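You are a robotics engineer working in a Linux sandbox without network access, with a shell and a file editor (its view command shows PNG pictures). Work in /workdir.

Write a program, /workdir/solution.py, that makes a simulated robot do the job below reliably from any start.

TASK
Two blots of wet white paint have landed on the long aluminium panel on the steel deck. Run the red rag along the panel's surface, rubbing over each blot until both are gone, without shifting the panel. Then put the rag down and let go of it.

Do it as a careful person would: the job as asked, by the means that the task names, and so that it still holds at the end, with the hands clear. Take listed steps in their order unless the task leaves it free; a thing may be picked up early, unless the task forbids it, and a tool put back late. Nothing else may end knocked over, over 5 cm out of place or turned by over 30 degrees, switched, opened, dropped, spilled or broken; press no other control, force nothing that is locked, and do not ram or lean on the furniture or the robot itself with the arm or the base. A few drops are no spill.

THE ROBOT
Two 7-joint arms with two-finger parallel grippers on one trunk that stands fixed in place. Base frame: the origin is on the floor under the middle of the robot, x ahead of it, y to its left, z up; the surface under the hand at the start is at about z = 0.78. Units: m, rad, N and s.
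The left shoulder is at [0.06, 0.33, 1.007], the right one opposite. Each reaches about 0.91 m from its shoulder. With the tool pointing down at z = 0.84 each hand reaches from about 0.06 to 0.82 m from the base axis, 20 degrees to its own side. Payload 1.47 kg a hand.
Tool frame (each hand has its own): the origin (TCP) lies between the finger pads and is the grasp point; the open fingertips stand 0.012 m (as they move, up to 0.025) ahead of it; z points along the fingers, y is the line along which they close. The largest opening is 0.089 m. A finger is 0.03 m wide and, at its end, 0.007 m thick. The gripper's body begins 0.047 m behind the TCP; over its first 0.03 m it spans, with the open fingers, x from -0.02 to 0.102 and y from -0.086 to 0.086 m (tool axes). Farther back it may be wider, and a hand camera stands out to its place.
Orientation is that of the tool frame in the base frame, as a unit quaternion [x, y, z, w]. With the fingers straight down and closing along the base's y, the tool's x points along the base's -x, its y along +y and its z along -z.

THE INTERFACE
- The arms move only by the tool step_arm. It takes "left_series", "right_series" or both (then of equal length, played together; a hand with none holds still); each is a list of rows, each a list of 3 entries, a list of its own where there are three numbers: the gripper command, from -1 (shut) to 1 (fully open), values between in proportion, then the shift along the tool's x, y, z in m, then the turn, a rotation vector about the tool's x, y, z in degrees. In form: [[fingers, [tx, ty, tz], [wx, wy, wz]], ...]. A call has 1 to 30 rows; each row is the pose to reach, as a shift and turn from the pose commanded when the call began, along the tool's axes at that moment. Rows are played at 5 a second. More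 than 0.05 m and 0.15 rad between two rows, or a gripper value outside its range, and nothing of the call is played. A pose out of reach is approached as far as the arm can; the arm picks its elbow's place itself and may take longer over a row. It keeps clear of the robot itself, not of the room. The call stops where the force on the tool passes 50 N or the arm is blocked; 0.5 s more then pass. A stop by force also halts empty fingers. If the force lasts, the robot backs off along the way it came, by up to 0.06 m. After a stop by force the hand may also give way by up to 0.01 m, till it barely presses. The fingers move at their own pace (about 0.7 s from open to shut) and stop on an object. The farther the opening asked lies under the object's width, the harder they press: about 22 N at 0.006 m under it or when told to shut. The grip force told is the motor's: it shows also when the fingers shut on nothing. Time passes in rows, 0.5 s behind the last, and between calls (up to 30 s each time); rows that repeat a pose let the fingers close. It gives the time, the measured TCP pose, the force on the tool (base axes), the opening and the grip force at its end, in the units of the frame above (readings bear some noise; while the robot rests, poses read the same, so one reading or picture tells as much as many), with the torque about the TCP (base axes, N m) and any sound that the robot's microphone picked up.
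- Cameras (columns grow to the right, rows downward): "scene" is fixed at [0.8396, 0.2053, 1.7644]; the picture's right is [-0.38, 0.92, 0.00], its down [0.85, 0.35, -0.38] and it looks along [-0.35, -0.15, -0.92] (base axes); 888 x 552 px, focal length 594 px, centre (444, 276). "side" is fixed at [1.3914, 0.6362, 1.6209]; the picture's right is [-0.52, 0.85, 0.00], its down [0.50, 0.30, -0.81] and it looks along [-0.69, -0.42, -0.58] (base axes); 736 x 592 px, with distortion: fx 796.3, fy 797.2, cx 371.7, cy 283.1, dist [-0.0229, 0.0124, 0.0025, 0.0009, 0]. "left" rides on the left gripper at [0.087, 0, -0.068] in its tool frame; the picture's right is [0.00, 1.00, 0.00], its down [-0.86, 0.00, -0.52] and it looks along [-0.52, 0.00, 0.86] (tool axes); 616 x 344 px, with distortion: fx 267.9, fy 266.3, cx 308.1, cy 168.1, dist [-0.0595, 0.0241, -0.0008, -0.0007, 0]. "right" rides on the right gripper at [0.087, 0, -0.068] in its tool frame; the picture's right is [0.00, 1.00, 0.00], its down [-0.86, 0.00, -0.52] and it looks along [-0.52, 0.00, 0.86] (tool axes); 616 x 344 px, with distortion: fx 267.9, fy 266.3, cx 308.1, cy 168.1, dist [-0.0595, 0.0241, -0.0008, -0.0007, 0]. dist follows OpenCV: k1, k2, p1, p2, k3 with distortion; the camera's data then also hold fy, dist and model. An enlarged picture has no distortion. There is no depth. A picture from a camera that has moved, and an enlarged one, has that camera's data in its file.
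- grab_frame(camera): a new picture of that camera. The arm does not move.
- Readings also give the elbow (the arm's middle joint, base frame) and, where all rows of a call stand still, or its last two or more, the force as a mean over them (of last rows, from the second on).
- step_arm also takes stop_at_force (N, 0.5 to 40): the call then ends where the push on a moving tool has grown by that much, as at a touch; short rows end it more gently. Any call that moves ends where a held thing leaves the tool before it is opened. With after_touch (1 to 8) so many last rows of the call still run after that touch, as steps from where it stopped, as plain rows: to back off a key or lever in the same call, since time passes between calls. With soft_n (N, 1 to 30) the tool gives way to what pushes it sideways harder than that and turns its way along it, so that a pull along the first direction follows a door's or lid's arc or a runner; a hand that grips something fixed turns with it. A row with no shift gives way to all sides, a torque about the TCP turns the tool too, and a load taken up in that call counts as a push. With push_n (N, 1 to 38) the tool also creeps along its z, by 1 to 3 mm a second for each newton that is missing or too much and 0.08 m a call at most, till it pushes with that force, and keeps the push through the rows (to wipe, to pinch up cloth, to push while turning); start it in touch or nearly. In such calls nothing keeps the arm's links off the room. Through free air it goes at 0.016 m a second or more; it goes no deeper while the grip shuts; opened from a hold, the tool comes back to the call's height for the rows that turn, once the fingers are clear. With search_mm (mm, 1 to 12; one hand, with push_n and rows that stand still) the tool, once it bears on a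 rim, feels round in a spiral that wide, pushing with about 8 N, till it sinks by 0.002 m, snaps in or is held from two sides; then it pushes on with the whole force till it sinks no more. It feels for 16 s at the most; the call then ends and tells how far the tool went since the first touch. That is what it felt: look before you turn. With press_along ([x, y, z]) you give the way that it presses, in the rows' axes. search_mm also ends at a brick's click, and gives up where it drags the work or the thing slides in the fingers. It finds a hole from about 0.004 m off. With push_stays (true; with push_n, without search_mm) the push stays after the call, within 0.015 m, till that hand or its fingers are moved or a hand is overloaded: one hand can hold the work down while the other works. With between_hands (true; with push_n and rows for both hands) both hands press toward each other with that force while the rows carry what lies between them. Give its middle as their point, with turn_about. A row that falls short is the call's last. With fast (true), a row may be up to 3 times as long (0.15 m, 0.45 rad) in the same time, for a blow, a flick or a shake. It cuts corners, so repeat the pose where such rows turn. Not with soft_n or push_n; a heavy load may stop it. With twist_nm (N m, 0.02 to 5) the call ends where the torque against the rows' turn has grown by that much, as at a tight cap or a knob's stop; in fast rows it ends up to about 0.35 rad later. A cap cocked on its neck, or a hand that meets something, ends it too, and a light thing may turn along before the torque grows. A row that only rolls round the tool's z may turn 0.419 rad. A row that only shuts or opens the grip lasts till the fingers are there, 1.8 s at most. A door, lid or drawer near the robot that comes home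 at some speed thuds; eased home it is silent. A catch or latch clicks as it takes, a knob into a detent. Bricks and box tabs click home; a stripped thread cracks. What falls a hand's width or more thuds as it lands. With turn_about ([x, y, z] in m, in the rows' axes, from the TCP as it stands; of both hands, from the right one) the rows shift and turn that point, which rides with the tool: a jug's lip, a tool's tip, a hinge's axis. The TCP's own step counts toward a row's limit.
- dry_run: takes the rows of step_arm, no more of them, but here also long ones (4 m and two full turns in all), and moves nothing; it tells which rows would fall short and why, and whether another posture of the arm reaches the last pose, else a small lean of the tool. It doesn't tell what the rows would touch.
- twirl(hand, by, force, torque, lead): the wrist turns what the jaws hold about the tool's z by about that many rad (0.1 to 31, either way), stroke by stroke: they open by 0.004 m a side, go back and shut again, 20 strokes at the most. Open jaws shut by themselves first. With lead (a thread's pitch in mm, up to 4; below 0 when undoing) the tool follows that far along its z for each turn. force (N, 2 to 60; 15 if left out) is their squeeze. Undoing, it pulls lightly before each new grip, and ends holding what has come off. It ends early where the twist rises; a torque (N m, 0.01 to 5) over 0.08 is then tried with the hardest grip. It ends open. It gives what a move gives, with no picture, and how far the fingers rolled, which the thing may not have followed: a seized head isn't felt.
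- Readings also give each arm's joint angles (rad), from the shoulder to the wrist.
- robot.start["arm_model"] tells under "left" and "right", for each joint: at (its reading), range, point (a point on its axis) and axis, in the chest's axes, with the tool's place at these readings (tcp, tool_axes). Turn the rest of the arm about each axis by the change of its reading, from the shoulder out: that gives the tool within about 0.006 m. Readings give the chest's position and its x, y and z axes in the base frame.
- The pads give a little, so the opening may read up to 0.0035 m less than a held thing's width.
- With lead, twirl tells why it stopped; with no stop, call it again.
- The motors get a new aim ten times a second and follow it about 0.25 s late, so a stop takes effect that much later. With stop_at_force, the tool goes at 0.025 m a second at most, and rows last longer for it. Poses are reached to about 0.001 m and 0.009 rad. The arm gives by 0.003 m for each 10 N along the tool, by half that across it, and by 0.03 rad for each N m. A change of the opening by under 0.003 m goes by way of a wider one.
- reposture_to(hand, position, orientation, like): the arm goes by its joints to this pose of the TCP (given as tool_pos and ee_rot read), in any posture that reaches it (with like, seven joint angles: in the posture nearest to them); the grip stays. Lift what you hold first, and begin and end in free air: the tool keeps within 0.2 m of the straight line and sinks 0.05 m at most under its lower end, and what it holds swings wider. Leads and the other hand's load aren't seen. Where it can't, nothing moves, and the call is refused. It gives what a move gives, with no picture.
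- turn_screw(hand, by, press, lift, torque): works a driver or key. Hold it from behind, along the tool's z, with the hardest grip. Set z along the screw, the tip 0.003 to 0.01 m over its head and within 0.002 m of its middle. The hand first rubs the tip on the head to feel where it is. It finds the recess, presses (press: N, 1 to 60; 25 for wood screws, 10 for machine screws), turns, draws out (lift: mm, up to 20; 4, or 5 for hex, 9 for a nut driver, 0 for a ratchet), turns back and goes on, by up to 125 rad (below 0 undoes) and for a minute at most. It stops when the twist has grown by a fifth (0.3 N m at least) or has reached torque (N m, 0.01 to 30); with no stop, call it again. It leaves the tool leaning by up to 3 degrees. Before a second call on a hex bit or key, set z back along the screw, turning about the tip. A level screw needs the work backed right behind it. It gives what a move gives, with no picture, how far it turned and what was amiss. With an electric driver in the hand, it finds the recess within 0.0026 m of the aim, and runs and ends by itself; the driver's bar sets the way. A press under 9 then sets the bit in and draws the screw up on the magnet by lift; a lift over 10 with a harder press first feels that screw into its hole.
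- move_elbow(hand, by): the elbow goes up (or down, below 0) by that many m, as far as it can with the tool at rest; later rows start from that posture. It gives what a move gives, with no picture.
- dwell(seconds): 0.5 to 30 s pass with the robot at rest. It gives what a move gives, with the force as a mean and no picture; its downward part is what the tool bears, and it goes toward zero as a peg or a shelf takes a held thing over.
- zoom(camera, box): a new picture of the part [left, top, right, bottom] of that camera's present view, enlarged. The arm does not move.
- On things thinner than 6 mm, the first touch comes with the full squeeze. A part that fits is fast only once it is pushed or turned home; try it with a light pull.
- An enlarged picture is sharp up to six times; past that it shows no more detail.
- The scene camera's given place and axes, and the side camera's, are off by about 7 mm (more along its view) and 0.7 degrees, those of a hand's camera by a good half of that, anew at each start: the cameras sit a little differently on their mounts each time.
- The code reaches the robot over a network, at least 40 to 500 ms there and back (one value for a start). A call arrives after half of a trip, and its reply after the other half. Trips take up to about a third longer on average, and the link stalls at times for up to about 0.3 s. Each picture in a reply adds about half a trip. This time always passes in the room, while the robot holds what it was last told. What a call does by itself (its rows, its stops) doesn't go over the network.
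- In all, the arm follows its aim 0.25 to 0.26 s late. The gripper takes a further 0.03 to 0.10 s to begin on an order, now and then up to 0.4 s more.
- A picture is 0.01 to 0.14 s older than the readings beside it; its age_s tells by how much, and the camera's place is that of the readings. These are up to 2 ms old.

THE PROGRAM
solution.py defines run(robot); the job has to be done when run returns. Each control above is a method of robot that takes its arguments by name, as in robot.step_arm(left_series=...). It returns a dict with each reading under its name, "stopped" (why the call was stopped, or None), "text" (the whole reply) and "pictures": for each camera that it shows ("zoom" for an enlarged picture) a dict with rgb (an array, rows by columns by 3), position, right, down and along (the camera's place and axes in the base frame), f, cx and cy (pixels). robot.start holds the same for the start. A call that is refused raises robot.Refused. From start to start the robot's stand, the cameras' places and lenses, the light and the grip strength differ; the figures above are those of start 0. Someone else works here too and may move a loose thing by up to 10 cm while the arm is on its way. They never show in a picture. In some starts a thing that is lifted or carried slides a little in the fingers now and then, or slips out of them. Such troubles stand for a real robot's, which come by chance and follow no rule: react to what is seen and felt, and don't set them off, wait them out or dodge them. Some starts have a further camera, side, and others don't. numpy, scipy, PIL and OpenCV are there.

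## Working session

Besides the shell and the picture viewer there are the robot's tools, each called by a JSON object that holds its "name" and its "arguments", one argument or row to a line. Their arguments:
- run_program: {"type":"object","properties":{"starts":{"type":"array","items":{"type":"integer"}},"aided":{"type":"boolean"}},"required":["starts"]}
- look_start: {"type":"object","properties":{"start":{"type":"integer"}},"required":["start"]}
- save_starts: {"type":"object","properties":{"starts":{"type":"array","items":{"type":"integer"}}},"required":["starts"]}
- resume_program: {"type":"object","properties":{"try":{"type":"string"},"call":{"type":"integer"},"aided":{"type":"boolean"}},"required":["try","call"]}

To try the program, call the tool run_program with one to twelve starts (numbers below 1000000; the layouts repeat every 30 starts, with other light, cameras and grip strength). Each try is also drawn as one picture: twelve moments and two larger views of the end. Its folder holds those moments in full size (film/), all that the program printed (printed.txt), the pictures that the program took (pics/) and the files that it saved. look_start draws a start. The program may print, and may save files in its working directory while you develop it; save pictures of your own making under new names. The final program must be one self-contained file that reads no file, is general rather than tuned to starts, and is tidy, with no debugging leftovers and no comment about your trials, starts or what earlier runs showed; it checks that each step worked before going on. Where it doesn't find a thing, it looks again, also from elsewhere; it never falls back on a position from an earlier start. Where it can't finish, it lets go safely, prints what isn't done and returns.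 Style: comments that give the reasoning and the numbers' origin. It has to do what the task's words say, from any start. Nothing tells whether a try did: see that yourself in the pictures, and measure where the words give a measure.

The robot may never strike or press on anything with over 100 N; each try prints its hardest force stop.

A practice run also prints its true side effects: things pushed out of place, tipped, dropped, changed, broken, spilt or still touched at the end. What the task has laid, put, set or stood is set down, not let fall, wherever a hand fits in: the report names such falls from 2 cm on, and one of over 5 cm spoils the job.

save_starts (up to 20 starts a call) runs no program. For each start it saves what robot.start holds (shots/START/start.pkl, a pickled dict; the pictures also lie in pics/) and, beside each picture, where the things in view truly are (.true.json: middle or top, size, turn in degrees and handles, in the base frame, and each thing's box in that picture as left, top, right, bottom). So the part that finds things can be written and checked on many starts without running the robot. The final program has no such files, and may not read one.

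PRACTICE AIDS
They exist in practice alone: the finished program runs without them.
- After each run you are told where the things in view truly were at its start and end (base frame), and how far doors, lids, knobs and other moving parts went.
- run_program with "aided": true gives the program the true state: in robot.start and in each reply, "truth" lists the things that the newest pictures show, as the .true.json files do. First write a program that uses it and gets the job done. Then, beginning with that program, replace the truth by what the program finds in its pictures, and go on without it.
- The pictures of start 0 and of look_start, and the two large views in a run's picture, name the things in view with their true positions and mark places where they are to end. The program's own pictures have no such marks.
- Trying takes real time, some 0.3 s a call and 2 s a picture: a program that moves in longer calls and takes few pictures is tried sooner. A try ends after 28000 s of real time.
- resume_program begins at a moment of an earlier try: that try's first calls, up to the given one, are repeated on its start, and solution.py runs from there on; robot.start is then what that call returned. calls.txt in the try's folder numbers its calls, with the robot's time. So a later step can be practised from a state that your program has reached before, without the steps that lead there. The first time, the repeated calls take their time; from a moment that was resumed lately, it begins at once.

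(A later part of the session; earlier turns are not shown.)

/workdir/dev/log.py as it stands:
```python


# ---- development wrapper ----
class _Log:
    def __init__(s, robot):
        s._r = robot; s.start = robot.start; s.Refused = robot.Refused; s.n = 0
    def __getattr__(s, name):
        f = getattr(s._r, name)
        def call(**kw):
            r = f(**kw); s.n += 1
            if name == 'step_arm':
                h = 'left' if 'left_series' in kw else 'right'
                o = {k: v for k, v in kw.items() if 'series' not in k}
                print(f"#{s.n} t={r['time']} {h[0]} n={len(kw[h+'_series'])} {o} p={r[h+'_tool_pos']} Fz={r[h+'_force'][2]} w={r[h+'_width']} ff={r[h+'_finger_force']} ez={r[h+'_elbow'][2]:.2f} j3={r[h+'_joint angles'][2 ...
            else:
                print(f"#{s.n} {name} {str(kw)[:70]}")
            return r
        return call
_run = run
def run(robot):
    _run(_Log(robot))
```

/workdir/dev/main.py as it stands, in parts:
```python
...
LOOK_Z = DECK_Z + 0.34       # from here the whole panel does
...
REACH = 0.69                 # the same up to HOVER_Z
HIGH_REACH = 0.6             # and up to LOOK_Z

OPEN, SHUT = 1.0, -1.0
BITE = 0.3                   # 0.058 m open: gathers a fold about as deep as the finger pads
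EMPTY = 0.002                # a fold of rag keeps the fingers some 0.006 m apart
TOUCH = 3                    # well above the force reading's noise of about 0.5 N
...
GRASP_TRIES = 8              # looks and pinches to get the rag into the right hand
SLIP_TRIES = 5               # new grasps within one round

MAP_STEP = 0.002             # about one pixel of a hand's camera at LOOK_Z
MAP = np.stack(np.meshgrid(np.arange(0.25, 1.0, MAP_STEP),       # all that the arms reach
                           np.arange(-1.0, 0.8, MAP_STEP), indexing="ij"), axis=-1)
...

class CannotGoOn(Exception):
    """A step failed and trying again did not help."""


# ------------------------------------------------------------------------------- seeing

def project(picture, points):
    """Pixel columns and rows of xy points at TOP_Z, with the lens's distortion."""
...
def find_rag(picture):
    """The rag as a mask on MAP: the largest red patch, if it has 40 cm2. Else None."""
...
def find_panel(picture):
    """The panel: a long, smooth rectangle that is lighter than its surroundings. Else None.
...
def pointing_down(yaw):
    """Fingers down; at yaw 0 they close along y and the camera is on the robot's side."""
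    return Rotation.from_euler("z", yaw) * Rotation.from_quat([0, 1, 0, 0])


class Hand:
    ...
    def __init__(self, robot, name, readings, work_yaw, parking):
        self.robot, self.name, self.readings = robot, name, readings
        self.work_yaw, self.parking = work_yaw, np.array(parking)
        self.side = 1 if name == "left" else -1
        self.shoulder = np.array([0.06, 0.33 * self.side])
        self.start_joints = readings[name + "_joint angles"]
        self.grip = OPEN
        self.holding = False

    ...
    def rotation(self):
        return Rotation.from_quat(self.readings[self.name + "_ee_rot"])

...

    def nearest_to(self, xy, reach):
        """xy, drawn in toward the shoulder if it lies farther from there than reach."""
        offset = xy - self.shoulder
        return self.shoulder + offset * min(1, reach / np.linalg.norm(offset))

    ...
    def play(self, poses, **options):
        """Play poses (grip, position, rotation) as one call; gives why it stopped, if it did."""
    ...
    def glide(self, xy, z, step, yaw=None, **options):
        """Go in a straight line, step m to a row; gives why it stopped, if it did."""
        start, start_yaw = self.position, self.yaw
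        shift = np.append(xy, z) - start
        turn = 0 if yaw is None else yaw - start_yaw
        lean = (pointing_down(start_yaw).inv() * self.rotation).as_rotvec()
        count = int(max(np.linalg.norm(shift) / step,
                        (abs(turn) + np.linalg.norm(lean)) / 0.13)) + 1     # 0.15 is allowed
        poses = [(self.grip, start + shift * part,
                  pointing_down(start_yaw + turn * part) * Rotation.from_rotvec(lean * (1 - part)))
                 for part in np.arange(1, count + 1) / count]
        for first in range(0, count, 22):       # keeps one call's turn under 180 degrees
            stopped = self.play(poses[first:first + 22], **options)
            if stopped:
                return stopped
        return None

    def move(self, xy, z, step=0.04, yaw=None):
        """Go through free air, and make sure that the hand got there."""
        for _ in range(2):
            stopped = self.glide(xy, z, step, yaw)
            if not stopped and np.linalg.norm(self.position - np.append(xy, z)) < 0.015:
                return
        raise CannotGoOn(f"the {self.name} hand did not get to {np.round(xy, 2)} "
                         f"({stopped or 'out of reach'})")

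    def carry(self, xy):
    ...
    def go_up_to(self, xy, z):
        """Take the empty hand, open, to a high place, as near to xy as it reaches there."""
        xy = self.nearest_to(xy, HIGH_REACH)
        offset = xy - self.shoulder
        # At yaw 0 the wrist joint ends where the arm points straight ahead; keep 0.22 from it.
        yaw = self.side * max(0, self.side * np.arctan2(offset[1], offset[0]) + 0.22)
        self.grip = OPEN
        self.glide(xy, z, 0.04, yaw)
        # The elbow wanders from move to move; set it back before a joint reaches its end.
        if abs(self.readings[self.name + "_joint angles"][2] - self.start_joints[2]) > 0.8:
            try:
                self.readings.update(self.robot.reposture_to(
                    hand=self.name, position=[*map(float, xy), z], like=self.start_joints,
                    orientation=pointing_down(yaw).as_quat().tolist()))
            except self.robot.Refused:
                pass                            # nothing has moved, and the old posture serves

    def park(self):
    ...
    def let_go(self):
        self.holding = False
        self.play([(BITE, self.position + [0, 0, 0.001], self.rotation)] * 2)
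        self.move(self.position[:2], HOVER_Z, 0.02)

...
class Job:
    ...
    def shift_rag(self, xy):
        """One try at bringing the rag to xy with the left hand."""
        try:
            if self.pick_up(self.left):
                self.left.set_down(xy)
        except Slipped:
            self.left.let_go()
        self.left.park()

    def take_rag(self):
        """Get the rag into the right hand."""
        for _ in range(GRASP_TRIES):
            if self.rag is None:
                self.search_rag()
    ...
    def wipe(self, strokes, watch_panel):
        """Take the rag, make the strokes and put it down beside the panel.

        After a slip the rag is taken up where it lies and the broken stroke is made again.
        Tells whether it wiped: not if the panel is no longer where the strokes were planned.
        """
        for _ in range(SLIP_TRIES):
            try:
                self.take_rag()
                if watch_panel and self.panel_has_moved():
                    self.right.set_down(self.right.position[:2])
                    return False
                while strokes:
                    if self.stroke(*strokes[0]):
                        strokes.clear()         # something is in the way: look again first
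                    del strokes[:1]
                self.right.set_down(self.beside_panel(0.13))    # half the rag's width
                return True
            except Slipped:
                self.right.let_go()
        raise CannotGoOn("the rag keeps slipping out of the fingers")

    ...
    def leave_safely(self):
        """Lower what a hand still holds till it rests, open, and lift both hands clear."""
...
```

```bash
cd /workdir && python3 - <<'EOF'
import pickle,glob,numpy as np
np.set_printoptions(precision=2,suppress=True,linewidth=200)
for f in sorted(glob.glob('shots/*/start.pkl'),key=lambda f:int(f.split('/')[1])):
    s=pickle.load(open(f,'rb'))
    print(f.split('/')[1].rjust(6),'R',np.array(s['right_joint angles']),np.array(s['right_tool_pos']),np.array(s['right_elbow']),'L',np.array(s['left_joint angles']),np.array(s['left_tool_pos']))
m=s['arm_model']['right']
print(m)
EOF
```

```text
     0 R [ 0.7  -0.13 -0.19  1.99 -0.02  1.28 -2.62] [ 0.45 -0.12  1.03] [ 0.08 -0.33  1.3 ] L [ 0.7  -0.24 -0.24  2.03 -0.06  1.35 -2.67] [0.43 0.16 1.06]
     1 R [ 1.33 -0.5  -1.    2.25 -0.45  1.22 -2.58] [ 0.45 -0.26  0.98] [ 0.08 -0.45  1.28] L [ 0.53 -0.04  0.    2.09  0.    1.1  -2.61] [0.45 0.1  0.97]
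     2 R [ 1.36 -0.64 -0.81  2.2  -0.45  1.43 -2.41] [ 0.41 -0.22  1.04] [ 0.07 -0.48  1.26] L [ 0.68 -0.33 -0.27  2.13 -0.09  1.33 -2.7 ] [0.42 0.19 1.05]
     3 R [ 1.73 -0.58 -1.18  2.14 -0.55  1.29 -2.35] [ 0.46 -0.19  0.99] [ 0.13 -0.46  1.26] L [ 0.69 -0.25 -0.25  2.09 -0.06  1.3  -2.67] [0.43 0.17 1.04]
     4 R [ 1.5  -0.39 -0.9   2.02 -0.3   1.37 -2.44] [ 0.44 -0.15  1.05] [ 0.1  -0.41  1.29] L [ 1.11 -0.4  -0.61  2.05 -0.23  1.43 -2.57] [0.42 0.19 1.07]
     5 R [ 1.3  -0.52 -1.02  2.2  -0.46  1.26 -2.65] [ 0.46 -0.29  0.99] [ 0.07 -0.46  1.28] L [ 0.69 -0.25 -0.24  2.08 -0.06  1.3  -2.67] [0.43 0.16 1.04]
     6 R [ 1.42 -0.5  -0.87  2.19 -0.39  1.31 -2.42] [ 0.42 -0.19  1.02] [ 0.08 -0.45  1.28] L [ 0.7  -0.21 -0.23  1.99 -0.05  1.35 -2.65] [0.44 0.15 1.06]
     7 R [-0.94  0.71  1.54  1.82 -0.73  1.36 -2.37] [ 0.56 -0.2   0.97] [ 0.22 -0.46  1.23] L [ 1.6  -0.46 -1.23  2.16 -0.47  1.18 -2.54] [0.48 0.24 0.97]
     8 R [ 1.45 -0.47 -0.85  2.03 -0.35  1.44 -2.43] [ 0.43 -0.18  1.07] [ 0.09 -0.43  1.28] L [ 0.68 -0.3  -0.26  2.1  -0.08  1.33 -2.69] [0.42 0.18 1.05]
     9 R [ 1.46 -0.87 -0.87  2.18 -0.62  1.61 -2.37] [ 0.41 -0.28  1.05] [ 0.07 -0.53  1.22] L [ 0.69 -0.22 -0.24  2.15 -0.05  1.21 -2.66] [0.44 0.16 1.01]
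    10 R [ 2.01 -0.72 -1.51  1.7  -0.73  1.51 -2.58] [ 0.57 -0.3   1.02] [ 0.19 -0.48  1.23] L [ 1.12 -0.43 -0.61  2.07 -0.25  1.44 -2.56] [0.42 0.2  1.07]
    11 R [ 1.36 -0.62 -0.79  2.15 -0.43  1.46 -2.42] [ 0.41 -0.22  1.05] [ 0.07 -0.48  1.27] L [ 0.67 -0.3  -0.26  2.2  -0.08  1.22 -2.69] [0.42 0.18 1.01]
    12 R [ 0.65 -0.12 -0.13  1.99 -0.02  1.28 -2.62] [ 0.45 -0.12  1.03] [ 0.08 -0.32  1.3 ] L [ 0.67 -0.36 -0.27  2.16 -0.1   1.33 -2.71] [0.42 0.2  1.05]
    13 R [ 1.38 -0.58 -0.79  2.09 -0.41  1.49 -2.43] [ 0.41 -0.21  1.07] [ 0.07 -0.46  1.27] L [ 0.91 -0.16 -0.39  2.03 -0.07  1.26 -2.6 ] [0.44 0.13 1.03]
    14 R [ 0.52 -0.07 -0.13  2.13 -0.01  1.08 -2.75] [ 0.47 -0.17  0.96] [ 0.09 -0.32  1.3 ] L [ 1.42 -0.39 -0.98  2.18 -0.34  1.21 -2.54] [0.45 0.2  0.99]
    15 R [ 1.37 -0.61 -0.83  2.22 -0.45  1.38 -2.41] [ 0.41 -0.22  1.03] [ 0.07 -0.47  1.27] L [ 1.16 -0.21 -0.71  1.93 -0.14  1.38 -2.65] [0.46 0.17 1.06]
    16 R [ 0.75 -0.14 -0.24  1.97 -0.04  1.31 -2.62] [ 0.45 -0.12  1.04] [ 0.08 -0.33  1.3 ] L [ 1.37 -0.4  -0.85  2.2  -0.32  1.24 -2.47] [0.43 0.17 1.  ]
    17 R [ 1.79 -0.59 -1.5   1.87 -0.6   1.36 -2.7 ] [ 0.55 -0.33  1.  ] [ 0.15 -0.47  1.25] L [ 0.48 -0.08  0.04  2.12  0.    1.1  -2.63] [0.45 0.11 0.97]
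    18 R [ 1.47 -0.44 -0.85  2.   -0.33  1.45 -2.44] [ 0.43 -0.17  1.07] [ 0.09 -0.43  1.29] L [ 1.84 -0.54 -1.33  2.03 -0.55  1.29 -2.43] [0.49 0.2  0.99]
    19 R [-1.33  0.4   1.66  1.96 -0.42  1.24 -2.67] [ 0.53 -0.26  0.99] [ 0.14 -0.42  1.28] L [ 0.18  0.04  0.15  1.97 -0.01  1.12 -2.81] [0.52 0.17 0.97]
  1031 R [ 1.36 -0.62 -0.82  2.23 -0.45  1.39 -2.41] [ 0.41 -0.22  1.03] [ 0.07 -0.48  1.27] L [ 0.68 -0.29 -0.25  2.04 -0.07  1.38 -2.68] [0.43 0.18 1.07]
  2042 R [-0.83  0.85  1.55  1.64 -0.85  1.51 -2.37] [ 0.59 -0.21  0.98] [ 0.25 -0.46  1.2 ] L [ 2.22 -0.63 -1.65  1.83 -0.65  1.32 -2.4 ] [0.55 0.19 0.97]
  3053 R [ 1.48 -0.45 -0.88  2.07 -0.35  1.38 -2.43] [ 0.43 -0.17  1.05] [ 0.09 -0.43  1.29] L [ 0.3  -0.04  0.07  2.09  0.    1.09 -2.78] [0.49 0.17 0.97]
  4064 R [ 1.6  -0.66 -0.97  2.   -0.53  1.56 -2.39] [ 0.44 -0.23  1.07] [ 0.11 -0.48  1.26] L [ 0.72 -0.15 -0.21  1.97 -0.03  1.31 -2.62] [0.45 0.12 1.05]
  5075 R [ 1.1  -0.49 -0.83  2.09 -0.36  1.41 -2.75] [ 0.45 -0.3   1.05] [ 0.05 -0.44  1.28] L [ 0.29  0.04  0.2   1.85 -0.01  1.25 -2.65] [0.49 0.1  1.02]
  6086 R [ 1.94 -0.74 -1.56  1.83 -0.75  1.39 -2.59] [ 0.57 -0.32  0.97] [ 0.18 -0.5   1.22] L [ 0.7  -0.21 -0.23  2.05 -0.05  1.3  -2.65] [0.44 0.15 1.04]
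  7002 R [ 1.43 -0.47 -0.86  2.12 -0.36  1.35 -2.43] [ 0.43 -0.18  1.03] [ 0.08 -0.43  1.28] L [ 1.38 -0.55 -0.96  2.25 -0.47  1.27 -2.49] [0.44 0.24 0.99]
  8007 R [ 1.36 -0.61 -0.78  2.11 -0.41  1.5  -2.43] [ 0.41 -0.22  1.07] [ 0.07 -0.47  1.27] L [ 0.68 -0.3  -0.26  2.12 -0.08  1.32 -2.69] [0.42 0.18 1.04]
  9014 R [ 1.39 -0.56 -0.84  2.19 -0.42  1.37 -2.42] [ 0.42 -0.2   1.03] [ 0.07 -0.46  1.27] L [ 0.7  -0.23 -0.23  1.98 -0.05  1.39 -2.66] [0.44 0.16 1.07]
 20112 R [-1.16  0.41  1.54  1.97 -0.44  1.19 -2.6 ] [ 0.53 -0.23  0.97] [ 0.15 -0.42  1.27] L [ 0.56 -0.13 -0.3   2.16 -0.04  1.11 -2.86] [0.48 0.22 0.97]
 21133 R [ 1.39 -0.56 -0.84  2.19 -0.41  1.37 -2.42] [ 0.42 -0.2   1.03] [ 0.08 -0.46  1.27] L [ 0.71 -0.14 -0.21  2.01 -0.03  1.27 -2.62] [0.45 0.12 1.03]
 22150 R [-0.87  0.73  1.48  1.68 -0.74  1.43 -2.43] [ 0.58 -0.21  0.98] [ 0.23 -0.45  1.22] L [ 0.67 -0.32 -0.25  2.05 -0.08  1.4  -2.7 ] [0.42 0.19 1.07]
 23171 R [-0.49  0.36  0.85  1.68 -0.29  1.22 -2.72] [ 0.59 -0.21  0.98] [ 0.2  -0.36  1.27] L [ 0.72 -0.15 -0.21  1.95 -0.03  1.33 -2.63] [0.45 0.13 1.05]
 24196 R [ 1.43 -0.45 -0.85  2.09 -0.34  1.37 -2.44] [ 0.43 -0.18  1.04] [ 0.09 -0.43  1.29] L [ 1.45 -0.59 -1.03  2.09 -0.5   1.4  -2.55] [0.46 0.27 1.03]
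 25217 R [ 1.17 -0.63 -0.86  2.25 -0.47  1.36 -2.62] [ 0.43 -0.3   1.01] [ 0.04 -0.48  1.26] L [ 0.81 -0.17 -0.31  2.04 -0.05  1.26 -2.62] [0.44 0.13 1.03]
 30102 R [-0.87  0.76  1.42  1.65 -0.76  1.41 -2.5 ] [ 0.6  -0.25  0.97] [ 0.24 -0.45  1.21] L [ 2.1  -0.55 -1.6   1.88 -0.57  1.29 -2.47] [0.54 0.21 0.98]
 31123 R [-1.24 -0.47  1.02  2.    0.4   1.41  2.81] [ 0.48 -0.33  1.05] [ 0.06 -0.22  1.28] L [ 0.89 -0.18 -0.38  1.99 -0.07  1.32 -2.61] [0.44 0.13 1.05]
 32140 R [ 1.42 -0.54 -0.82  2.09 -0.39  1.45 -2.42] [ 0.42 -0.2   1.06] [ 0.08 -0.45  1.28] L [ 0.68 -0.29 -0.26  2.17 -0.08  1.25 -2.69] [0.43 0.18 1.02]
 33161 R [ 1.45 -0.36 -0.88  2.1  -0.29  1.29 -2.46] [ 0.44 -0.16  1.02] [ 0.09 -0.41  1.29] L [ 0.69 -0.21 -0.24  2.17 -0.05  1.18 -2.67] [0.44 0.16 1.  ]
 34188 R [ 1.45 -0.39 -0.9   2.17 -0.32  1.23 -2.45] [ 0.43 -0.16  1.  ] [ 0.09 -0.42  1.29] L [ 0.82 -0.19 -0.32  1.97 -0.06  1.35 -2.63] [0.44 0.14 1.06]
{'at': [1.44793, -0.39008, -0.90391, 2.17451, -0.32254, 1.2329, -2.44887], 'range': [[-3.05433, 3.05433], [-2.02458, 2.05949], [-3.05433, 3.05433], [-0.05236, 3.15905], [-3.05433, 3.05433], [-1.65806, 3.10669], [-3.05433, 3.05433]], 'point': [[0.06, -0.33, 0.0], [0.06, -0.33, 0.0], [0.0463, -0.4406, 0.271], [0.091, -0.4158, 0.2833], [0.3741, -0.2129, 0.2392], [0.3741, -0.2129, 0.2392], [0.4326, -0.1644, 0.1422]], 'axis': [[0.0, 0.0, 1.0], [-0.9925, 0.1226, 0.0], [-0.0466, -0.3774, 0.9249], [-0.5248, 0.7971, 0.2988], [0.7262, 0.6023, -0.3314], [-0.6385, 0.7696, -0.0002], [0.0002, -0.0001, -1.0]], 'slides': [False, False, False, False, False, False, False], 'tcp': [0.4326, -0.1644, -0.0076], 'tool_axes': [[-1.0, 0.0003, -0.0002], [0.0003, 1.0, -0.0001], [0.0002, -0.0001, -1.0]]}
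```

{"name": "save_starts", "arguments": {
  "starts": [500,501,502,503,504,505,506,507,508,509,510,511,512,513,514,515,516,517,518,519]
}}

```text
shots/500: start.pkl, pics/000_scene.true.json, pics/000_right.true.json, pics/000_left.true.json, pics/000_side.true.json
shots/501: start.pkl, pics/000_scene.true.json, pics/000_right.true.json, pics/000_left.true.json, pics/000_side.true.json
shots/502: start.pkl, pics/000_scene.true.json, pics/000_right.true.json, pics/000_left.true.json, pics/000_side.true.json
shots/503: start.pkl, pics/000_scene.true.json, pics/000_right.true.json, pics/000_left.true.json, pics/000_side.true.json
shots/504: start.pkl, pics/000_scene.true.json, pics/000_right.true.json, pics/000_left.true.json, pics/000_side.true.json
shots/505: start.pkl, pics/000_scene.true.json, pics/000_right.true.json, pics/000_left.true.json, pics/000_side.true.json
shots/506: start.pkl, pics/000_scene.true.json, pics/000_right.true.json, pics/000_left.true.json, pics/000_side.true.json
shots/507: start.pkl, pics/000_scene.true.json, pics/000_right.true.json, pics/000_left.true.json, pics/000_side.true.json
shots/508: start.pkl, pics/000_scene.true.json, pics/000_right.true.json, pics/000_left.true.json, pics/000_side.true.json
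shots/509: start.pkl, pics/000_scene.true.json, pics/000_right.true.json, pics/000_left.true.json, pics/000_side.true.json
shots/510: start.pkl, pics/000_scene.true.json, pics/000_right.true.json, pics/000_left.true.json, pics/000_side.true.json
shots/511: start.pkl, pics/000_scene.true.json, pics/000_right.true.json, pics/000_left.true.json, pics/000_side.true.json
shots/512: start.pkl, pics/000_scene.true.json, pics/000_right.true.json, pics/000_left.true.json, pics/000_side.true.json
shots/513: start.pkl, pics/000_scene.true.json, pics/000_right.true.json, pics/000_left.true.json, pics/000_side.true.json
shots/514: start.pkl, pics/000_scene.true.json, pics/000_right.true.json, pics/000_left.true.json, pics/000_side.true.json
shots/515: start.pkl, pics/000_scene.true.json, pics/000_right.true.json, pics/000_left.true.json, pics/000_side.true.json
shots/516: start.pkl, pics/000_scene.true.json, pics/000_right.true.json, pics/000_left.true.json, pics/000_side.true.json
shots/517: start.pkl, pics/000_scene.true.json, pics/000_right.true.json, pics/000_left.true.json, pics/000_side.true.json
shots/518: start.pkl, pics/000_scene.true.json, pics/000_right.true.json, pics/000_left.true.json, pics/000_side.true.json
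shots/519: start.pkl, pics/000_scene.true.json, pics/000_right.true.json, pics/000_left.true.json, pics/000_side.true.json
```

{"name": "save_starts", "arguments": {
  "starts": [520,521,522,523,524,525,526,527,528,529,530,531,532,533,534,535,536,537,538,539]
}}

```text
shots/520: start.pkl, pics/000_scene.true.json, pics/000_right.true.json, pics/000_left.true.json, pics/000_side.true.json
shots/521: start.pkl, pics/000_scene.true.json, pics/000_right.true.json, pics/000_left.true.json, pics/000_side.true.json
shots/522: start.pkl, pics/000_scene.true.json, pics/000_right.true.json, pics/000_left.true.json, pics/000_side.true.json
shots/523: start.pkl, pics/000_scene.true.json, pics/000_right.true.json, pics/000_left.true.json, pics/000_side.true.json
shots/524: start.pkl, pics/000_scene.true.json, pics/000_right.true.json, pics/000_left.true.json, pics/000_side.true.json
shots/525: start.pkl, pics/000_scene.true.json, pics/000_right.true.json, pics/000_left.true.json, pics/000_side.true.json
shots/526: start.pkl, pics/000_scene.true.json, pics/000_right.true.json, pics/000_left.true.json, pics/000_side.true.json
shots/527: start.pkl, pics/000_scene.true.json, pics/000_right.true.json, pics/000_left.true.json, pics/000_side.true.json
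shots/528: start.pkl, pics/000_scene.true.json, pics/000_right.true.json, pics/000_left.true.json, pics/000_side.true.json
shots/529: start.pkl, pics/000_scene.true.json, pics/000_right.true.json, pics/000_left.true.json, pics/000_side.true.json
shots/530: start.pkl, pics/000_scene.true.json, pics/000_right.true.json, pics/000_left.true.json, pics/000_side.true.json
shots/531: start.pkl, pics/000_scene.true.json, pics/000_right.true.json, pics/000_left.true.json, pics/000_side.true.json
shots/532: start.pkl, pics/000_scene.true.json, pics/000_right.true.json, pics/000_left.true.json, pics/000_side.true.json
shots/533: start.pkl, pics/000_scene.true.json, pics/000_right.true.json, pics/000_left.true.json, pics/000_side.true.json
shots/534: start.pkl, pics/000_scene.true.json, pics/000_right.true.json, pics/000_left.true.json, pics/000_side.true.json
shots/535: start.pkl, pics/000_scene.true.json, pics/000_right.true.json, pics/000_left.true.json, pics/000_side.true.json
shots/536: start.pkl, pics/000_scene.true.json, pics/000_right.true.json, pics/000_left.true.json, pics/000_side.true.json
shots/537: start.pkl, pics/000_scene.true.json, pics/000_right.true.json, pics/000_left.true.json, pics/000_side.true.json
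shots/538: start.pkl, pics/000_scene.true.json, pics/000_right.true.json, pics/000_left.true.json, pics/000_side.true.json
shots/539: start.pkl, pics/000_scene.true.json, pics/000_right.true.json, pics/000_left.true.json, pics/000_side.true.json
```

{"name": "save_starts", "arguments": {
  "starts": [540,541,542,543,544,545,546,547,548,549,550,551,552,553,554,555,556,557,558,559]
}}

```text
shots/540: start.pkl, pics/000_scene.true.json, pics/000_right.true.json, pics/000_left.true.json, pics/000_side.true.json
shots/541: start.pkl, pics/000_scene.true.json, pics/000_right.true.json, pics/000_left.true.json, pics/000_side.true.json
shots/542: start.pkl, pics/000_scene.true.json, pics/000_right.true.json, pics/000_left.true.json, pics/000_side.true.json
shots/543: start.pkl, pics/000_scene.true.json, pics/000_right.true.json, pics/000_left.true.json, pics/000_side.true.json
shots/544: start.pkl, pics/000_scene.true.json, pics/000_right.true.json, pics/000_left.true.json, pics/000_side.true.json
shots/545: start.pkl, pics/000_scene.true.json, pics/000_right.true.json, pics/000_left.true.json, pics/000_side.true.json
shots/546: start.pkl, pics/000_scene.true.json, pics/000_right.true.json, pics/000_left.true.json, pics/000_side.true.json
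shots/547: start.pkl, pics/000_scene.true.json, pics/000_right.true.json, pics/000_left.true.json, pics/000_side.true.json
shots/548: start.pkl, pics/000_scene.true.json, pics/000_right.true.json, pics/000_left.true.json, pics/000_side.true.json
shots/549: start.pkl, pics/000_scene.true.json, pics/000_right.true.json, pics/000_left.true.json, pics/000_side.true.json
shots/550: start.pkl, pics/000_scene.true.json, pics/000_right.true.json, pics/000_left.true.json, pics/000_side.true.json
shots/551: start.pkl, pics/000_scene.true.json, pics/000_right.true.json, pics/000_left.true.json, pics/000_side.true.json
shots/552: start.pkl, pics/000_scene.true.json, pics/000_right.true.json, pics/000_left.true.json, pics/000_side.true.json
shots/553: start.pkl, pics/000_scene.true.json, pics/000_right.true.json, pics/000_left.true.json, pics/000_side.true.json
shots/554: start.pkl, pics/000_scene.true.json, pics/000_right.true.json, pics/000_left.true.json, pics/000_side.true.json
shots/555: start.pkl, pics/000_scene.true.json, pics/000_right.true.json, pics/000_left.true.json, pics/000_side.true.json
shots/556: start.pkl, pics/000_scene.true.json, pics/000_right.true.json, pics/000_left.true.json, pics/000_side.true.json
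shots/557: start.pkl, pics/000_scene.true.json, pics/000_right.true.json, pics/000_left.true.json, pics/000_side.true.json
shots/558: start.pkl, pics/000_scene.true.json, pics/000_right.true.json, pics/000_left.true.json, pics/000_side.true.json
shots/559: start.pkl, pics/000_scene.true.json, pics/000_right.true.json, pics/000_left.true.json, pics/000_side.true.json
```

{"name": "save_starts", "arguments": {
  "starts": [560,561,562,563,564,565,566,567,568,569,570,571,572,573,574,575,576,577,578,579]
}}

```text
shots/560: start.pkl, pics/000_scene.true.json, pics/000_right.true.json, pics/000_left.true.json, pics/000_side.true.json
shots/561: start.pkl, pics/000_scene.true.json, pics/000_right.true.json, pics/000_left.true.json, pics/000_side.true.json
shots/562: start.pkl, pics/000_scene.true.json, pics/000_right.true.json, pics/000_left.true.json, pics/000_side.true.json
shots/563: start.pkl, pics/000_scene.true.json, pics/000_right.true.json, pics/000_left.true.json, pics/000_side.true.json
shots/564: start.pkl, pics/000_scene.true.json, pics/000_right.true.json, pics/000_left.true.json, pics/000_side.true.json
shots/565: start.pkl, pics/000_scene.true.json, pics/000_right.true.json, pics/000_left.true.json, pics/000_side.true.json
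shots/566: start.pkl, pics/000_scene.true.json, pics/000_right.true.json, pics/000_left.true.json, pics/000_side.true.json
shots/567: start.pkl, pics/000_scene.true.json, pics/000_right.true.json, pics/000_left.true.json, pics/000_side.true.json
shots/568: start.pkl, pics/000_scene.true.json, pics/000_right.true.json, pics/000_left.true.json, pics/000_side.true.json
shots/569: start.pkl, pics/000_scene.true.json, pics/000_right.true.json, pics/000_left.true.json, pics/000_side.true.json
shots/570: start.pkl, pics/000_scene.true.json, pics/000_right.true.json, pics/000_left.true.json, pics/000_side.true.json
shots/571: start.pkl, pics/000_scene.true.json, pics/000_right.true.json, pics/000_left.true.json, pics/000_side.true.json
shots/572: start.pkl, pics/000_scene.true.json, pics/000_right.true.json, pics/000_left.true.json, pics/000_side.true.json
shots/573: start.pkl, pics/000_scene.true.json, pics/000_right.true.json, pics/000_left.true.json, pics/000_side.true.json
shots/574: start.pkl, pics/000_scene.true.json, pics/000_right.true.json, pics/000_left.true.json, pics/000_side.true.json
shots/575: start.pkl, pics/000_scene.true.json, pics/000_right.true.json, pics/000_left.true.json, pics/000_side.true.json
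shots/576: start.pkl, pics/000_scene.true.json, pics/000_right.true.json, pics/000_left.true.json, pics/000_side.true.json
shots/577: start.pkl, pics/000_scene.true.json, pics/000_right.true.json, pics/000_left.true.json, pics/000_side.true.json
shots/578: start.pkl, pics/000_scene.true.json, pics/000_right.true.json, pics/000_left.true.json, pics/000_side.true.json
shots/579: start.pkl, pics/000_scene.true.json, pics/000_right.true.json, pics/000_left.true.json, pics/000_side.true.json
```

{"name": "save_starts", "arguments": {
  "starts": [580,581,582,583,584,585,586,587,588,589,590,591,592,593,594,595,596,597,598,599]
}}

```text
shots/580: start.pkl, pics/000_scene.true.json, pics/000_right.true.json, pics/000_left.true.json, pics/000_side.true.json
shots/581: start.pkl, pics/000_scene.true.json, pics/000_right.true.json, pics/000_left.true.json, pics/000_side.true.json
shots/582: start.pkl, pics/000_scene.true.json, pics/000_right.true.json, pics/000_left.true.json, pics/000_side.true.json
shots/583: start.pkl, pics/000_scene.true.json, pics/000_right.true.json, pics/000_left.true.json, pics/000_side.true.json
shots/584: start.pkl, pics/000_scene.true.json, pics/000_right.true.json, pics/000_left.true.json, pics/000_side.true.json
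shots/585: start.pkl, pics/000_scene.true.json, pics/000_right.true.json, pics/000_left.true.json, pics/000_side.true.json
shots/586: start.pkl, pics/000_scene.true.json, pics/000_right.true.json, pics/000_left.true.json, pics/000_side.true.json
shots/587: start.pkl, pics/000_scene.true.json, pics/000_right.true.json, pics/000_left.true.json, pics/000_side.true.json
shots/588: start.pkl, pics/000_scene.true.json, pics/000_right.true.json, pics/000_left.true.json, pics/000_side.true.json
shots/589: start.pkl, pics/000_scene.true.json, pics/000_right.true.json, pics/000_left.true.json, pics/000_side.true.json
shots/590: start.pkl, pics/000_scene.true.json, pics/000_right.true.json, pics/000_left.true.json, pics/000_side.true.json
shots/591: start.pkl, pics/000_scene.true.json, pics/000_right.true.json, pics/000_left.true.json, pics/000_side.true.json
shots/592: start.pkl, pics/000_scene.true.json, pics/000_right.true.json, pics/000_left.true.json, pics/000_side.true.json
shots/593: start.pkl, pics/000_scene.true.json, pics/000_right.true.json, pics/000_left.true.json, pics/000_side.true.json
shots/594: start.pkl, pics/000_scene.true.json, pics/000_right.true.json, pics/000_left.true.json, pics/000_side.true.json
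shots/595: start.pkl, pics/000_scene.true.json, pics/000_right.true.json, pics/000_left.true.json, pics/000_side.true.json
shots/596: start.pkl, pics/000_scene.true.json, pics/000_right.true.json, pics/000_left.true.json, pics/000_side.true.json
shots/597: start.pkl, pics/000_scene.true.json, pics/000_right.true.json, pics/000_left.true.json, pics/000_side.true.json
shots/598: start.pkl, pics/000_scene.true.json, pics/000_right.true.json, pics/000_left.true.json, pics/000_side.true.json
shots/599: start.pkl, pics/000_scene.true.json, pics/000_right.true.json, pics/000_left.true.json, pics/000_side.true.json
```

{"name": "save_starts", "arguments": {
  "starts": [600,601,602,603,604,605,606,607,608,609,610,611,612,613,614,615,616,617,618,619]
}}

```text
shots/600: start.pkl, pics/000_scene.true.json, pics/000_right.true.json, pics/000_left.true.json, pics/000_side.true.json
shots/601: start.pkl, pics/000_scene.true.json, pics/000_right.true.json, pics/000_left.true.json, pics/000_side.true.json
shots/602: start.pkl, pics/000_scene.true.json, pics/000_right.true.json, pics/000_left.true.json, pics/000_side.true.json
shots/603: start.pkl, pics/000_scene.true.json, pics/000_right.true.json, pics/000_left.true.json, pics/000_side.true.json
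shots/604: start.pkl, pics/000_scene.true.json, pics/000_right.true.json, pics/000_left.true.json, pics/000_side.true.json
shots/605: start.pkl, pics/000_scene.true.json, pics/000_right.true.json, pics/000_left.true.json, pics/000_side.true.json
shots/606: start.pkl, pics/000_scene.true.json, pics/000_right.true.json, pics/000_left.true.json, pics/000_side.true.json
shots/607: start.pkl, pics/000_scene.true.json, pics/000_right.true.json, pics/000_left.true.json, pics/000_side.true.json
shots/608: start.pkl, pics/000_scene.true.json, pics/000_right.true.json, pics/000_left.true.json, pics/000_side.true.json
shots/609: start.pkl, pics/000_scene.true.json, pics/000_right.true.json, pics/000_left.true.json, pics/000_side.true.json
shots/610: start.pkl, pics/000_scene.true.json, pics/000_right.true.json, pics/000_left.true.json, pics/000_side.true.json
shots/611: start.pkl, pics/000_scene.true.json, pics/000_right.true.json, pics/000_left.true.json, pics/000_side.true.json
shots/612: start.pkl, pics/000_scene.true.json, pics/000_right.true.json, pics/000_left.true.json, pics/000_side.true.json
shots/613: start.pkl, pics/000_scene.true.json, pics/000_right.true.json, pics/000_left.true.json, pics/000_side.true.json
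shots/614: start.pkl, pics/000_scene.true.json, pics/000_right.true.json, pics/000_left.true.json, pics/000_side.true.json
shots/615: start.pkl, pics/000_scene.true.json, pics/000_right.true.json, pics/000_left.true.json, pics/000_side.true.json
shots/616: start.pkl, pics/000_scene.true.json, pics/000_right.true.json, pics/000_left.true.json, pics/000_side.true.json
shots/617: start.pkl, pics/000_scene.true.json, pics/000_right.true.json, pics/000_left.true.json, pics/000_side.true.json
shots/618: start.pkl, pics/000_scene.true.json, pics/000_right.true.json, pics/000_left.true.json, pics/000_side.true.json
shots/619: start.pkl, pics/000_scene.true.json, pics/000_right.true.json, pics/000_left.true.json, pics/000_side.true.json
```

```bash
cd /workdir && cat > dev/t9.py <<'EOF'
import pickle,glob,sys,json,numpy as np
sys.path.insert(0,'dev')
from main import *
from multiprocessing import Pool
np.set_printoptions(precision=2,suppress=True,linewidth=200)
def one(f):
    s=pickle.load(open(f,'rb')); n=int(f.split('/')[1])
    P={c:find_panel(s['pictures'][c]) for c in ('scene','side') if c in s['pictures']}
    R=find_rag(s['pictures']['scene'])
    return n,{k:v for k,v in s.items() if k not in('pictures','arm_model')},P,None if R is None else (MAP[R].mean(0),R.sum()*MAP_STEP**2)
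with Pool(4) as p: A=p.map(one,sorted(glob.glob('shots/*/start.pkl'),key=lambda f:int(f.split('/')[1])))
print(len(A),'starts')
for h in ('right','left'):
    J=np.array([s[h+'_joint angles'] for n,s,_,_ in A]); T=np.array([s[h+'_tool_pos'] for n,s,_,_ in A]); Q=np.array([s[h+'_ee_rot'] for n,s,_,_ in A])
    print(h,'joints',J.min(0),J.max(0),'tool',T.min(0),T.max(0),'quat',np.abs(Q).min(0),np.abs(Q).max(0))
    print('  other shoulder branch:',np.sum(J[:,0]<0))
    for (n,s,_,_),j in zip(A,J):
        inward=abs(s[h+'_elbow'][1])<0.29
        if j[6]>0 or j[6]<-2.92 or inward or abs(j[0])>2.3 or abs(j[2])>1.8: print('  ',n,j,np.array(s[h+'_tool_pos']),np.array(s[h+'_elbow']))
print('no panel in any fixed view:',[n for n,s,P,R in A if not any(P.values())])
print('no rag in scene:',[n for n,s,P,R in A if R is None])
for n,s,P,R in A:
    p=next((p for p in P.values() if p),None)
    if p and not(0.54<p.centre[0]<0.65 and -0.5<p.centre[1]<-0.08 and abs(p.along[0])<0.05 and 0.17<p.width<0.21): print('odd panel',n,p)
    if R and not(0.6<R[0][0]<0.75 and 0.08<R[0][1]<0.28): print('odd rag',n,R)
EOF
python3 dev/t9.py
```

```text
160 starts
right joints [-1.5  -0.87 -1.56  1.64 -0.85  1.08 -2.94] [2.01 0.85 1.77 2.25 0.4  1.66 2.81] tool [ 0.37 -0.33  0.96] [ 0.6  -0.12  1.07] quat [0. 1. 0. 0.] [0. 1. 0. 0.]
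  other shoulder branch: 19
   517 [ 0.07  0.01  0.13  2.02 -0.    1.11 -2.94] [ 0.52 -0.23  0.97] [ 0.12 -0.32  1.3 ]
   31123 [-1.24 -0.47  1.02  2.    0.4   1.41  2.81] [ 0.48 -0.33  1.05] [ 0.06 -0.22  1.28]
left joints [-0.47 -0.79 -1.72  1.42 -0.79  1.09 -2.87] [ 2.29  0.62  0.93  2.25  0.01  1.55 -2.38] tool [0.37 0.09 0.96] [0.63 0.34 1.07] quat [0. 1. 0. 0.] [0. 1. 0. 0.]
  other shoulder branch: 3
no panel in any fixed view: [587]
no rag in scene: []
```

```bash
cd /workdir && cp dev/main.py dev/main_018.py && python3 - <<'EOF'
p='dev/main.py'
s=open(p).read()
def rep(a,b):
    global s
    assert s.count(a)==1,(a,s.count(a))
    s=s.replace(a,b)
rep('''HIGH_REACH = 0.6             # and up to LOOK_Z
''','''HIGH_REACH = 0.6             # and up to LOOK_Z
# Joint angles of either arm with the elbow up and the last joint (range +-3.05) near its
# lower end, from where the hand can make half a turn outward.
POSTURE = np.array([1.0, -0.4, -0.55, 2.0, -0.2, 1.4, -2.6])
''')
rep('''SLIP_TRIES = 5               # new grasps within one round
''','''WIPE_TRIES = 5               # new grasps within one round
''')
rep('''class CannotGoOn(Exception):
    """A step failed and trying again did not help."""
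''','''class CannotGoOn(Exception):
    """A step failed and trying again did not help."""


class FellShort(CannotGoOn):
    """Nothing was in the way, but the arm did not get there in its present posture."""
''')
rep('''        self.start_joints = readings[name + "_joint angles"]
''','')
rep('''    def nearest_to(self, xy, reach):''','''    def is_at(self, position, rotation):
        """Within 0.015 m and 0.05 rad: several times what the arm gives under a light push."""
        return (np.linalg.norm(self.position - position) < 0.015
                and (self.rotation.inv() * rotation).magnitude() < 0.05)

    def nearest_to(self, xy, reach):''')
rep('''        """Go in a straight line, step m to a row; gives why it stopped, if it did."""''',
    '''        """Go in a straight line, step m to a row; gives what stopped it, if anything did.

        At a joint's end the arm stays behind without any stop; the rest is then left out.
        """''')
rep('''            stopped = self.play(poses[first:first + 22], **options)
            if stopped:
                return stopped
        return None
''','''            part = poses[first:first + 22]
            stopped = self.play(part, **options)
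            if stopped or not self.is_at(*part[-1][1:]):
                break
        return stopped
''')
rep('''        for _ in range(2):
            stopped = self.glide(xy, z, step, yaw)
            if not stopped and np.linalg.norm(self.position - np.append(xy, z)) < 0.015:
                return
        raise CannotGoOn(f"the {self.name} hand did not get to {np.round(xy, 2)} "
                         f"({stopped or 'out of reach'})")
''','''        yaw = self.yaw if yaw is None else yaw
        for _ in range(2):
            stopped = self.glide(xy, z, step, yaw)
            if not stopped and self.is_at(np.append(xy, z), pointing_down(yaw)):
                return
        failure = f"the {self.name} hand did not get to {np.round(xy, 2)}"
        raise CannotGoOn(f"{failure} ({stopped})") if stopped else FellShort(failure)
''')
rep('''        # The elbow wanders from move to move; set it back before a joint reaches its end.
        if abs(self.readings[self.name + "_joint angles"][2] - self.start_joints[2]) > 0.8:
            try:
                self.readings.update(self.robot.reposture_to(
                    hand=self.name, position=[*map(float, xy), z], like=self.start_joints,
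''','''        # The elbow (third joint) wanders from move to move, and the wrist (last joint) may
        # be wound the other way round. Set both right before one of them reaches its end.
        if np.abs(self.readings[self.name + "_joint angles"] - POSTURE)[[2, 6]].max() > 0.8:
            try:
                self.readings.update(self.robot.reposture_to(
                    hand=self.name, position=[*map(float, xy), z], like=POSTURE.tolist(),
''')
rep('''                pass                            # nothing has moved, and the old posture serves
''','''                pass                            # nothing has moved; tried again at the next look
''')
rep('''        After a slip the rag is taken up where it lies and the broken stroke is made again.
        Tells whether it wiped: not if the panel is no longer where the strokes were planned.
        """
        for _ in range(SLIP_TRIES):''','''        After a slip the rag is taken up where it lies and the broken stroke is made again;
        likewise after an arm fell short, as looking for the rag sets its posture back.
        Tells whether it wiped: not if the panel is no longer where the strokes were planned.
        """
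        for _ in range(WIPE_TRIES):''')
rep('''            except Slipped:
                self.right.let_go()
        raise CannotGoOn("the rag keeps slipping out of the fingers")
''','''            except Slipped:
                trouble = "the rag keeps slipping out of the fingers"
                self.right.let_go()
            except FellShort as error:
                trouble = str(error)
                self.leave_safely()
        raise CannotGoOn(trouble)
''')
open(p,'w').write(s)
EOF
awk 'length>100' dev/main.py | wc -l; python3 -m py_compile dev/main.py; sed -n '/^class Hand/,/^# ---.*the job/p' dev/main.py
sed -i "s/j3={r\[h+'_joint angles'\]\[2\]:.1f} j7={r\[h+'_joint angles'\]\[6\]:.1f}/q={r[h+'_ee_rot']} j={np.round(r[h+'_joint angles'],1).tolist()}/; s/print(f\"#{s.n} {name} {str(kw)\[:70\]}\")/print(f\"#{s.n} {name} {str(kw)[:70]}\", (r['time'], r[kw['hand']+'_joint angles'], r['stopped']) if name == 'reposture_to' else '')/" dev/log.py
python3 - <<'EOF'
s=open('/workdir/dev/log.py').read()
s=s.replace("            r = f(**kw); s.n += 1\n","            try:\n                r = f(**kw); s.n += 1\n            except s.Refused as e:\n                print('REFUSED', name, e); raise\n")
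open('/workdir/dev/log.py','w').write(s)
EOF
cat dev/main.py dev/log.py > solution.py; python3 -m py_compile solution.py
```

```text
0
class Hand:
    """One arm, moved by places in the base frame, with the fingers pointing down."""

    def __init__(self, robot, name, readings, work_yaw, parking):
        self.robot, self.name, self.readings = robot, name, readings
        self.work_yaw, self.parking = work_yaw, np.array(parking)
        self.side = 1 if name == "left" else -1
        self.shoulder = np.array([0.06, 0.33 * self.side])
        self.grip = OPEN
        self.holding = False

    @property
    def position(self):
        return np.array(self.readings[self.name + "_tool_pos"])

    @property
    def rotation(self):
        return Rotation.from_quat(self.readings[self.name + "_ee_rot"])

    @property
    def yaw(self):
        """The wrist turns outward only, so yaw is counted within 180 degrees of that side."""
        x, y, _ = self.rotation.apply([-1, 0, 0])
        middle = self.side * np.pi / 2
        return (np.arctan2(y, x) - middle + np.pi) % (2 * np.pi) - np.pi + middle

    @property
    def has_cloth(self):
        return self.readings[self.name + "_width"] > EMPTY

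    def reaches(self, points, spare=0):
        return np.linalg.norm(points - self.shoulder, axis=-1) <= REACH - spare

    def is_at(self, position, rotation):
        """Within 0.015 m and 0.05 rad: several times what the arm gives under a light push."""
        return (np.linalg.norm(self.position - position) < 0.015
                and (self.rotation.inv() * rotation).magnitude() < 0.05)

    def nearest_to(self, xy, reach):
        """xy, drawn in toward the shoulder if it lies farther from there than reach."""
        offset = xy - self.shoulder
        return self.shoulder + offset * min(1, reach / np.linalg.norm(offset))

    def look(self):
        return self.robot.grab_frame(camera=self.name)["pictures"][self.name]

    def play(self, poses, **options):
        """Play poses (grip, position, rotation) as one call; gives why it stopped, if it did."""
        to_tool, origin = self.rotation.inv(), self.position
        rows = [[float(grip), to_tool.apply(position - origin).tolist(),
                 np.degrees((to_tool * rotation).as_rotvec()).tolist()]
                for grip, position, rotation in poses]
        reply = self.robot.step_arm(**{self.name + "_series": rows}, **options)
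        self.readings.update(reply)
        self.grip = poses[-1][0]
        if self.holding and not self.has_cloth:
            raise Slipped
        return reply["stopped"]

    def glide(self, xy, z, step, yaw=None, **options):
        """Go in a straight line, step m to a row; gives what stopped it, if anything did.

        At a joint's end the arm stays behind without any stop; the rest is then left out.
        """
        start, start_yaw = self.position, self.yaw
        shift = np.append(xy, z) - start
        turn = 0 if yaw is None else yaw - start_yaw
        lean = (pointing_down(start_yaw).inv() * self.rotation).as_rotvec()
        count = int(max(np.linalg.norm(shift) / step,
                        (abs(turn) + np.linalg.norm(lean)) / 0.13)) + 1     # 0.15 is allowed
        poses = [(self.grip, start + shift * part,
                  pointing_down(start_yaw + turn * part) * Rotation.from_rotvec(lean * (1 - part)))
                 for part in np.arange(1, count + 1) / count]
        for first in range(0, count, 22):       # keeps one call's turn under 180 degrees
            part = poses[first:first + 22]
            stopped = self.play(part, **options)
            if stopped or not self.is_at(*part[-1][1:]):
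                break
        return stopped

    def move(self, xy, z, step=0.04, yaw=None):
        """Go through free air, and make sure that the hand got there."""
        yaw = self.yaw if yaw is None else yaw
        for _ in range(2):
            stopped = self.glide(xy, z, step, yaw)
            if not stopped and self.is_at(np.append(xy, z), pointing_down(yaw)):
                return
        failure = f"the {self.name} hand did not get to {np.round(xy, 2)}"
        raise CannotGoOn(f"{failure} ({stopped})") if stopped else FellShort(failure)

    def carry(self, xy):
        """Move the rag at 0.075 m/s, slowly enough for it to trail without swinging."""
        self.move(xy, self.position[2], 0.015)

    def rise(self, by):
        self.move(self.position[:2], self.position[2] + by, 0.015)

    def go_up_to(self, xy, z):
        """Take the empty hand, open, to a high place, as near to xy as it reaches there."""
        xy = self.nearest_to(xy, HIGH_REACH)
        offset = xy - self.shoulder
        # At yaw 0 the wrist joint ends where the arm points straight ahead; keep 0.22 from it.
        yaw = self.side * max(0, self.side * np.arctan2(offset[1], offset[0]) + 0.22)
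        self.grip = OPEN
        self.glide(xy, z, 0.04, yaw)
        # The elbow (third joint) wanders from move to move, and the wrist (last joint) may
        # be wound the other way round. Set both right before one of them reaches its end.
        if np.abs(self.readings[self.name + "_joint angles"] - POSTURE)[[2, 6]].max() > 0.8:
            try:
                self.readings.update(self.robot.reposture_to(
                    hand=self.name, position=[*map(float, xy), z], like=POSTURE.tolist(),
                    orientation=pointing_down(yaw).as_quat().tolist()))
            except self.robot.Refused:
                pass                            # nothing has moved; tried again at the next look

    def park(self):
        if np.linalg.norm(self.position - np.append(self.parking, LOOK_Z)) > 0.02:
            self.go_up_to(self.parking, LOOK_Z)

    def touch_down(self):
        """Sink till the fingertips bear on something within 0.04 m of the deck."""
        for _ in range(3):
            touched = self.glide(self.position[:2], DECK_Z, 0.005, stop_at_force=TOUCH)
            if touched and self.position[2] < DECK_Z + 0.065:   # they stand 0.025 m ahead
                return
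        raise CannotGoOn(f"the {self.name} hand did not feel the surface where it should be")

    def pinch(self):
        """From HOVER_Z, gather a fold of the cloth below and lift it. Tells whether it holds."""
        self.move(self.position[:2], DECK_Z + 0.06, 0.02)
        self.touch_down()
        # The fingertips move ahead as they shut; small steps let the push stay even.
        grips = [BITE, *np.linspace(BITE, SHUT, 5), SHUT]
        self.play([(grip, self.position, self.rotation) for grip in grips], push_n=PINCH_PUSH)
        self.rise(CARRY)
        self.holding = self.has_cloth
        if not self.holding:
            self.let_go()
        return self.holding

    def let_go(self):
        self.holding = False
        self.play([(BITE, self.position + [0, 0, 0.001], self.rotation)] * 2)
        self.move(self.position[:2], HOVER_Z, 0.02)

    def set_down(self, xy):
        self.carry(xy)
        self.touch_down()
        self.let_go()


# ------------------------------------------------------------------------------ the job
```

```bash
cd /workdir && python3 - <<'EOF'
p='dev/main.py'
s=open(p).read()
def rep(a,b):
    global s
    assert s.count(a)==1,(a,s.count(a))
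    s=s.replace(a,b)
a=s[s.index("    def glide(self"):s.index("    def move(self")]
b='''    def line_to(self, xy, z, step, yaw):
        """Poses on a straight line from where the hand is, step m to a row at most."""
        start, start_yaw = self.position, self.yaw
        shift, turn = np.append(xy, z) - start, yaw - start_yaw
        lean = (pointing_down(start_yaw).inv() * self.rotation).as_rotvec()
        count = int(max(np.linalg.norm(shift) / step,
                        (abs(turn) + np.linalg.norm(lean)) / 0.13)) + 1     # 0.15 is allowed
        return [(self.grip, start + shift * part,
                 pointing_down(start_yaw + turn * part) * Rotation.from_rotvec(lean * (1 - part)))
                for part in np.arange(1, count + 1) / count]

    def glide(self, xy, z, step, yaw=None, **options):
        """Go in a straight line; gives what stopped the hand, if anything did.

        At a joint's end the arm stays behind without any stop. So each call is planned from
        where the hand really is, and one that gets it no nearer is the last.
        """
        yaw = self.yaw if yaw is None else yaw
        poses, rows_before = self.line_to(xy, z, step, yaw), np.inf
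        while len(poses) < rows_before:
            stopped = self.play(poses[:22], **options)  # keeps one call's turn under 180 degrees
            if stopped or len(poses) <= 22:
                return stopped
            poses, rows_before = self.line_to(xy, z, step, yaw), len(poses)
        return None

'''
s=s.replace(a,b)
rep('''        """Within 0.015 m and 0.05 rad: several times what the arm gives under a light push."""''',
    '''        """Within 0.015 m and 0.05 rad: five times or more what a pose is reached to."""''')
open(p,'w').write(s)
EOF
awk 'length>100' dev/main.py | wc -l; cat dev/main.py dev/log.py > solution.py; python3 -m py_compile solution.py && echo ok
```

```text
0
ok
```

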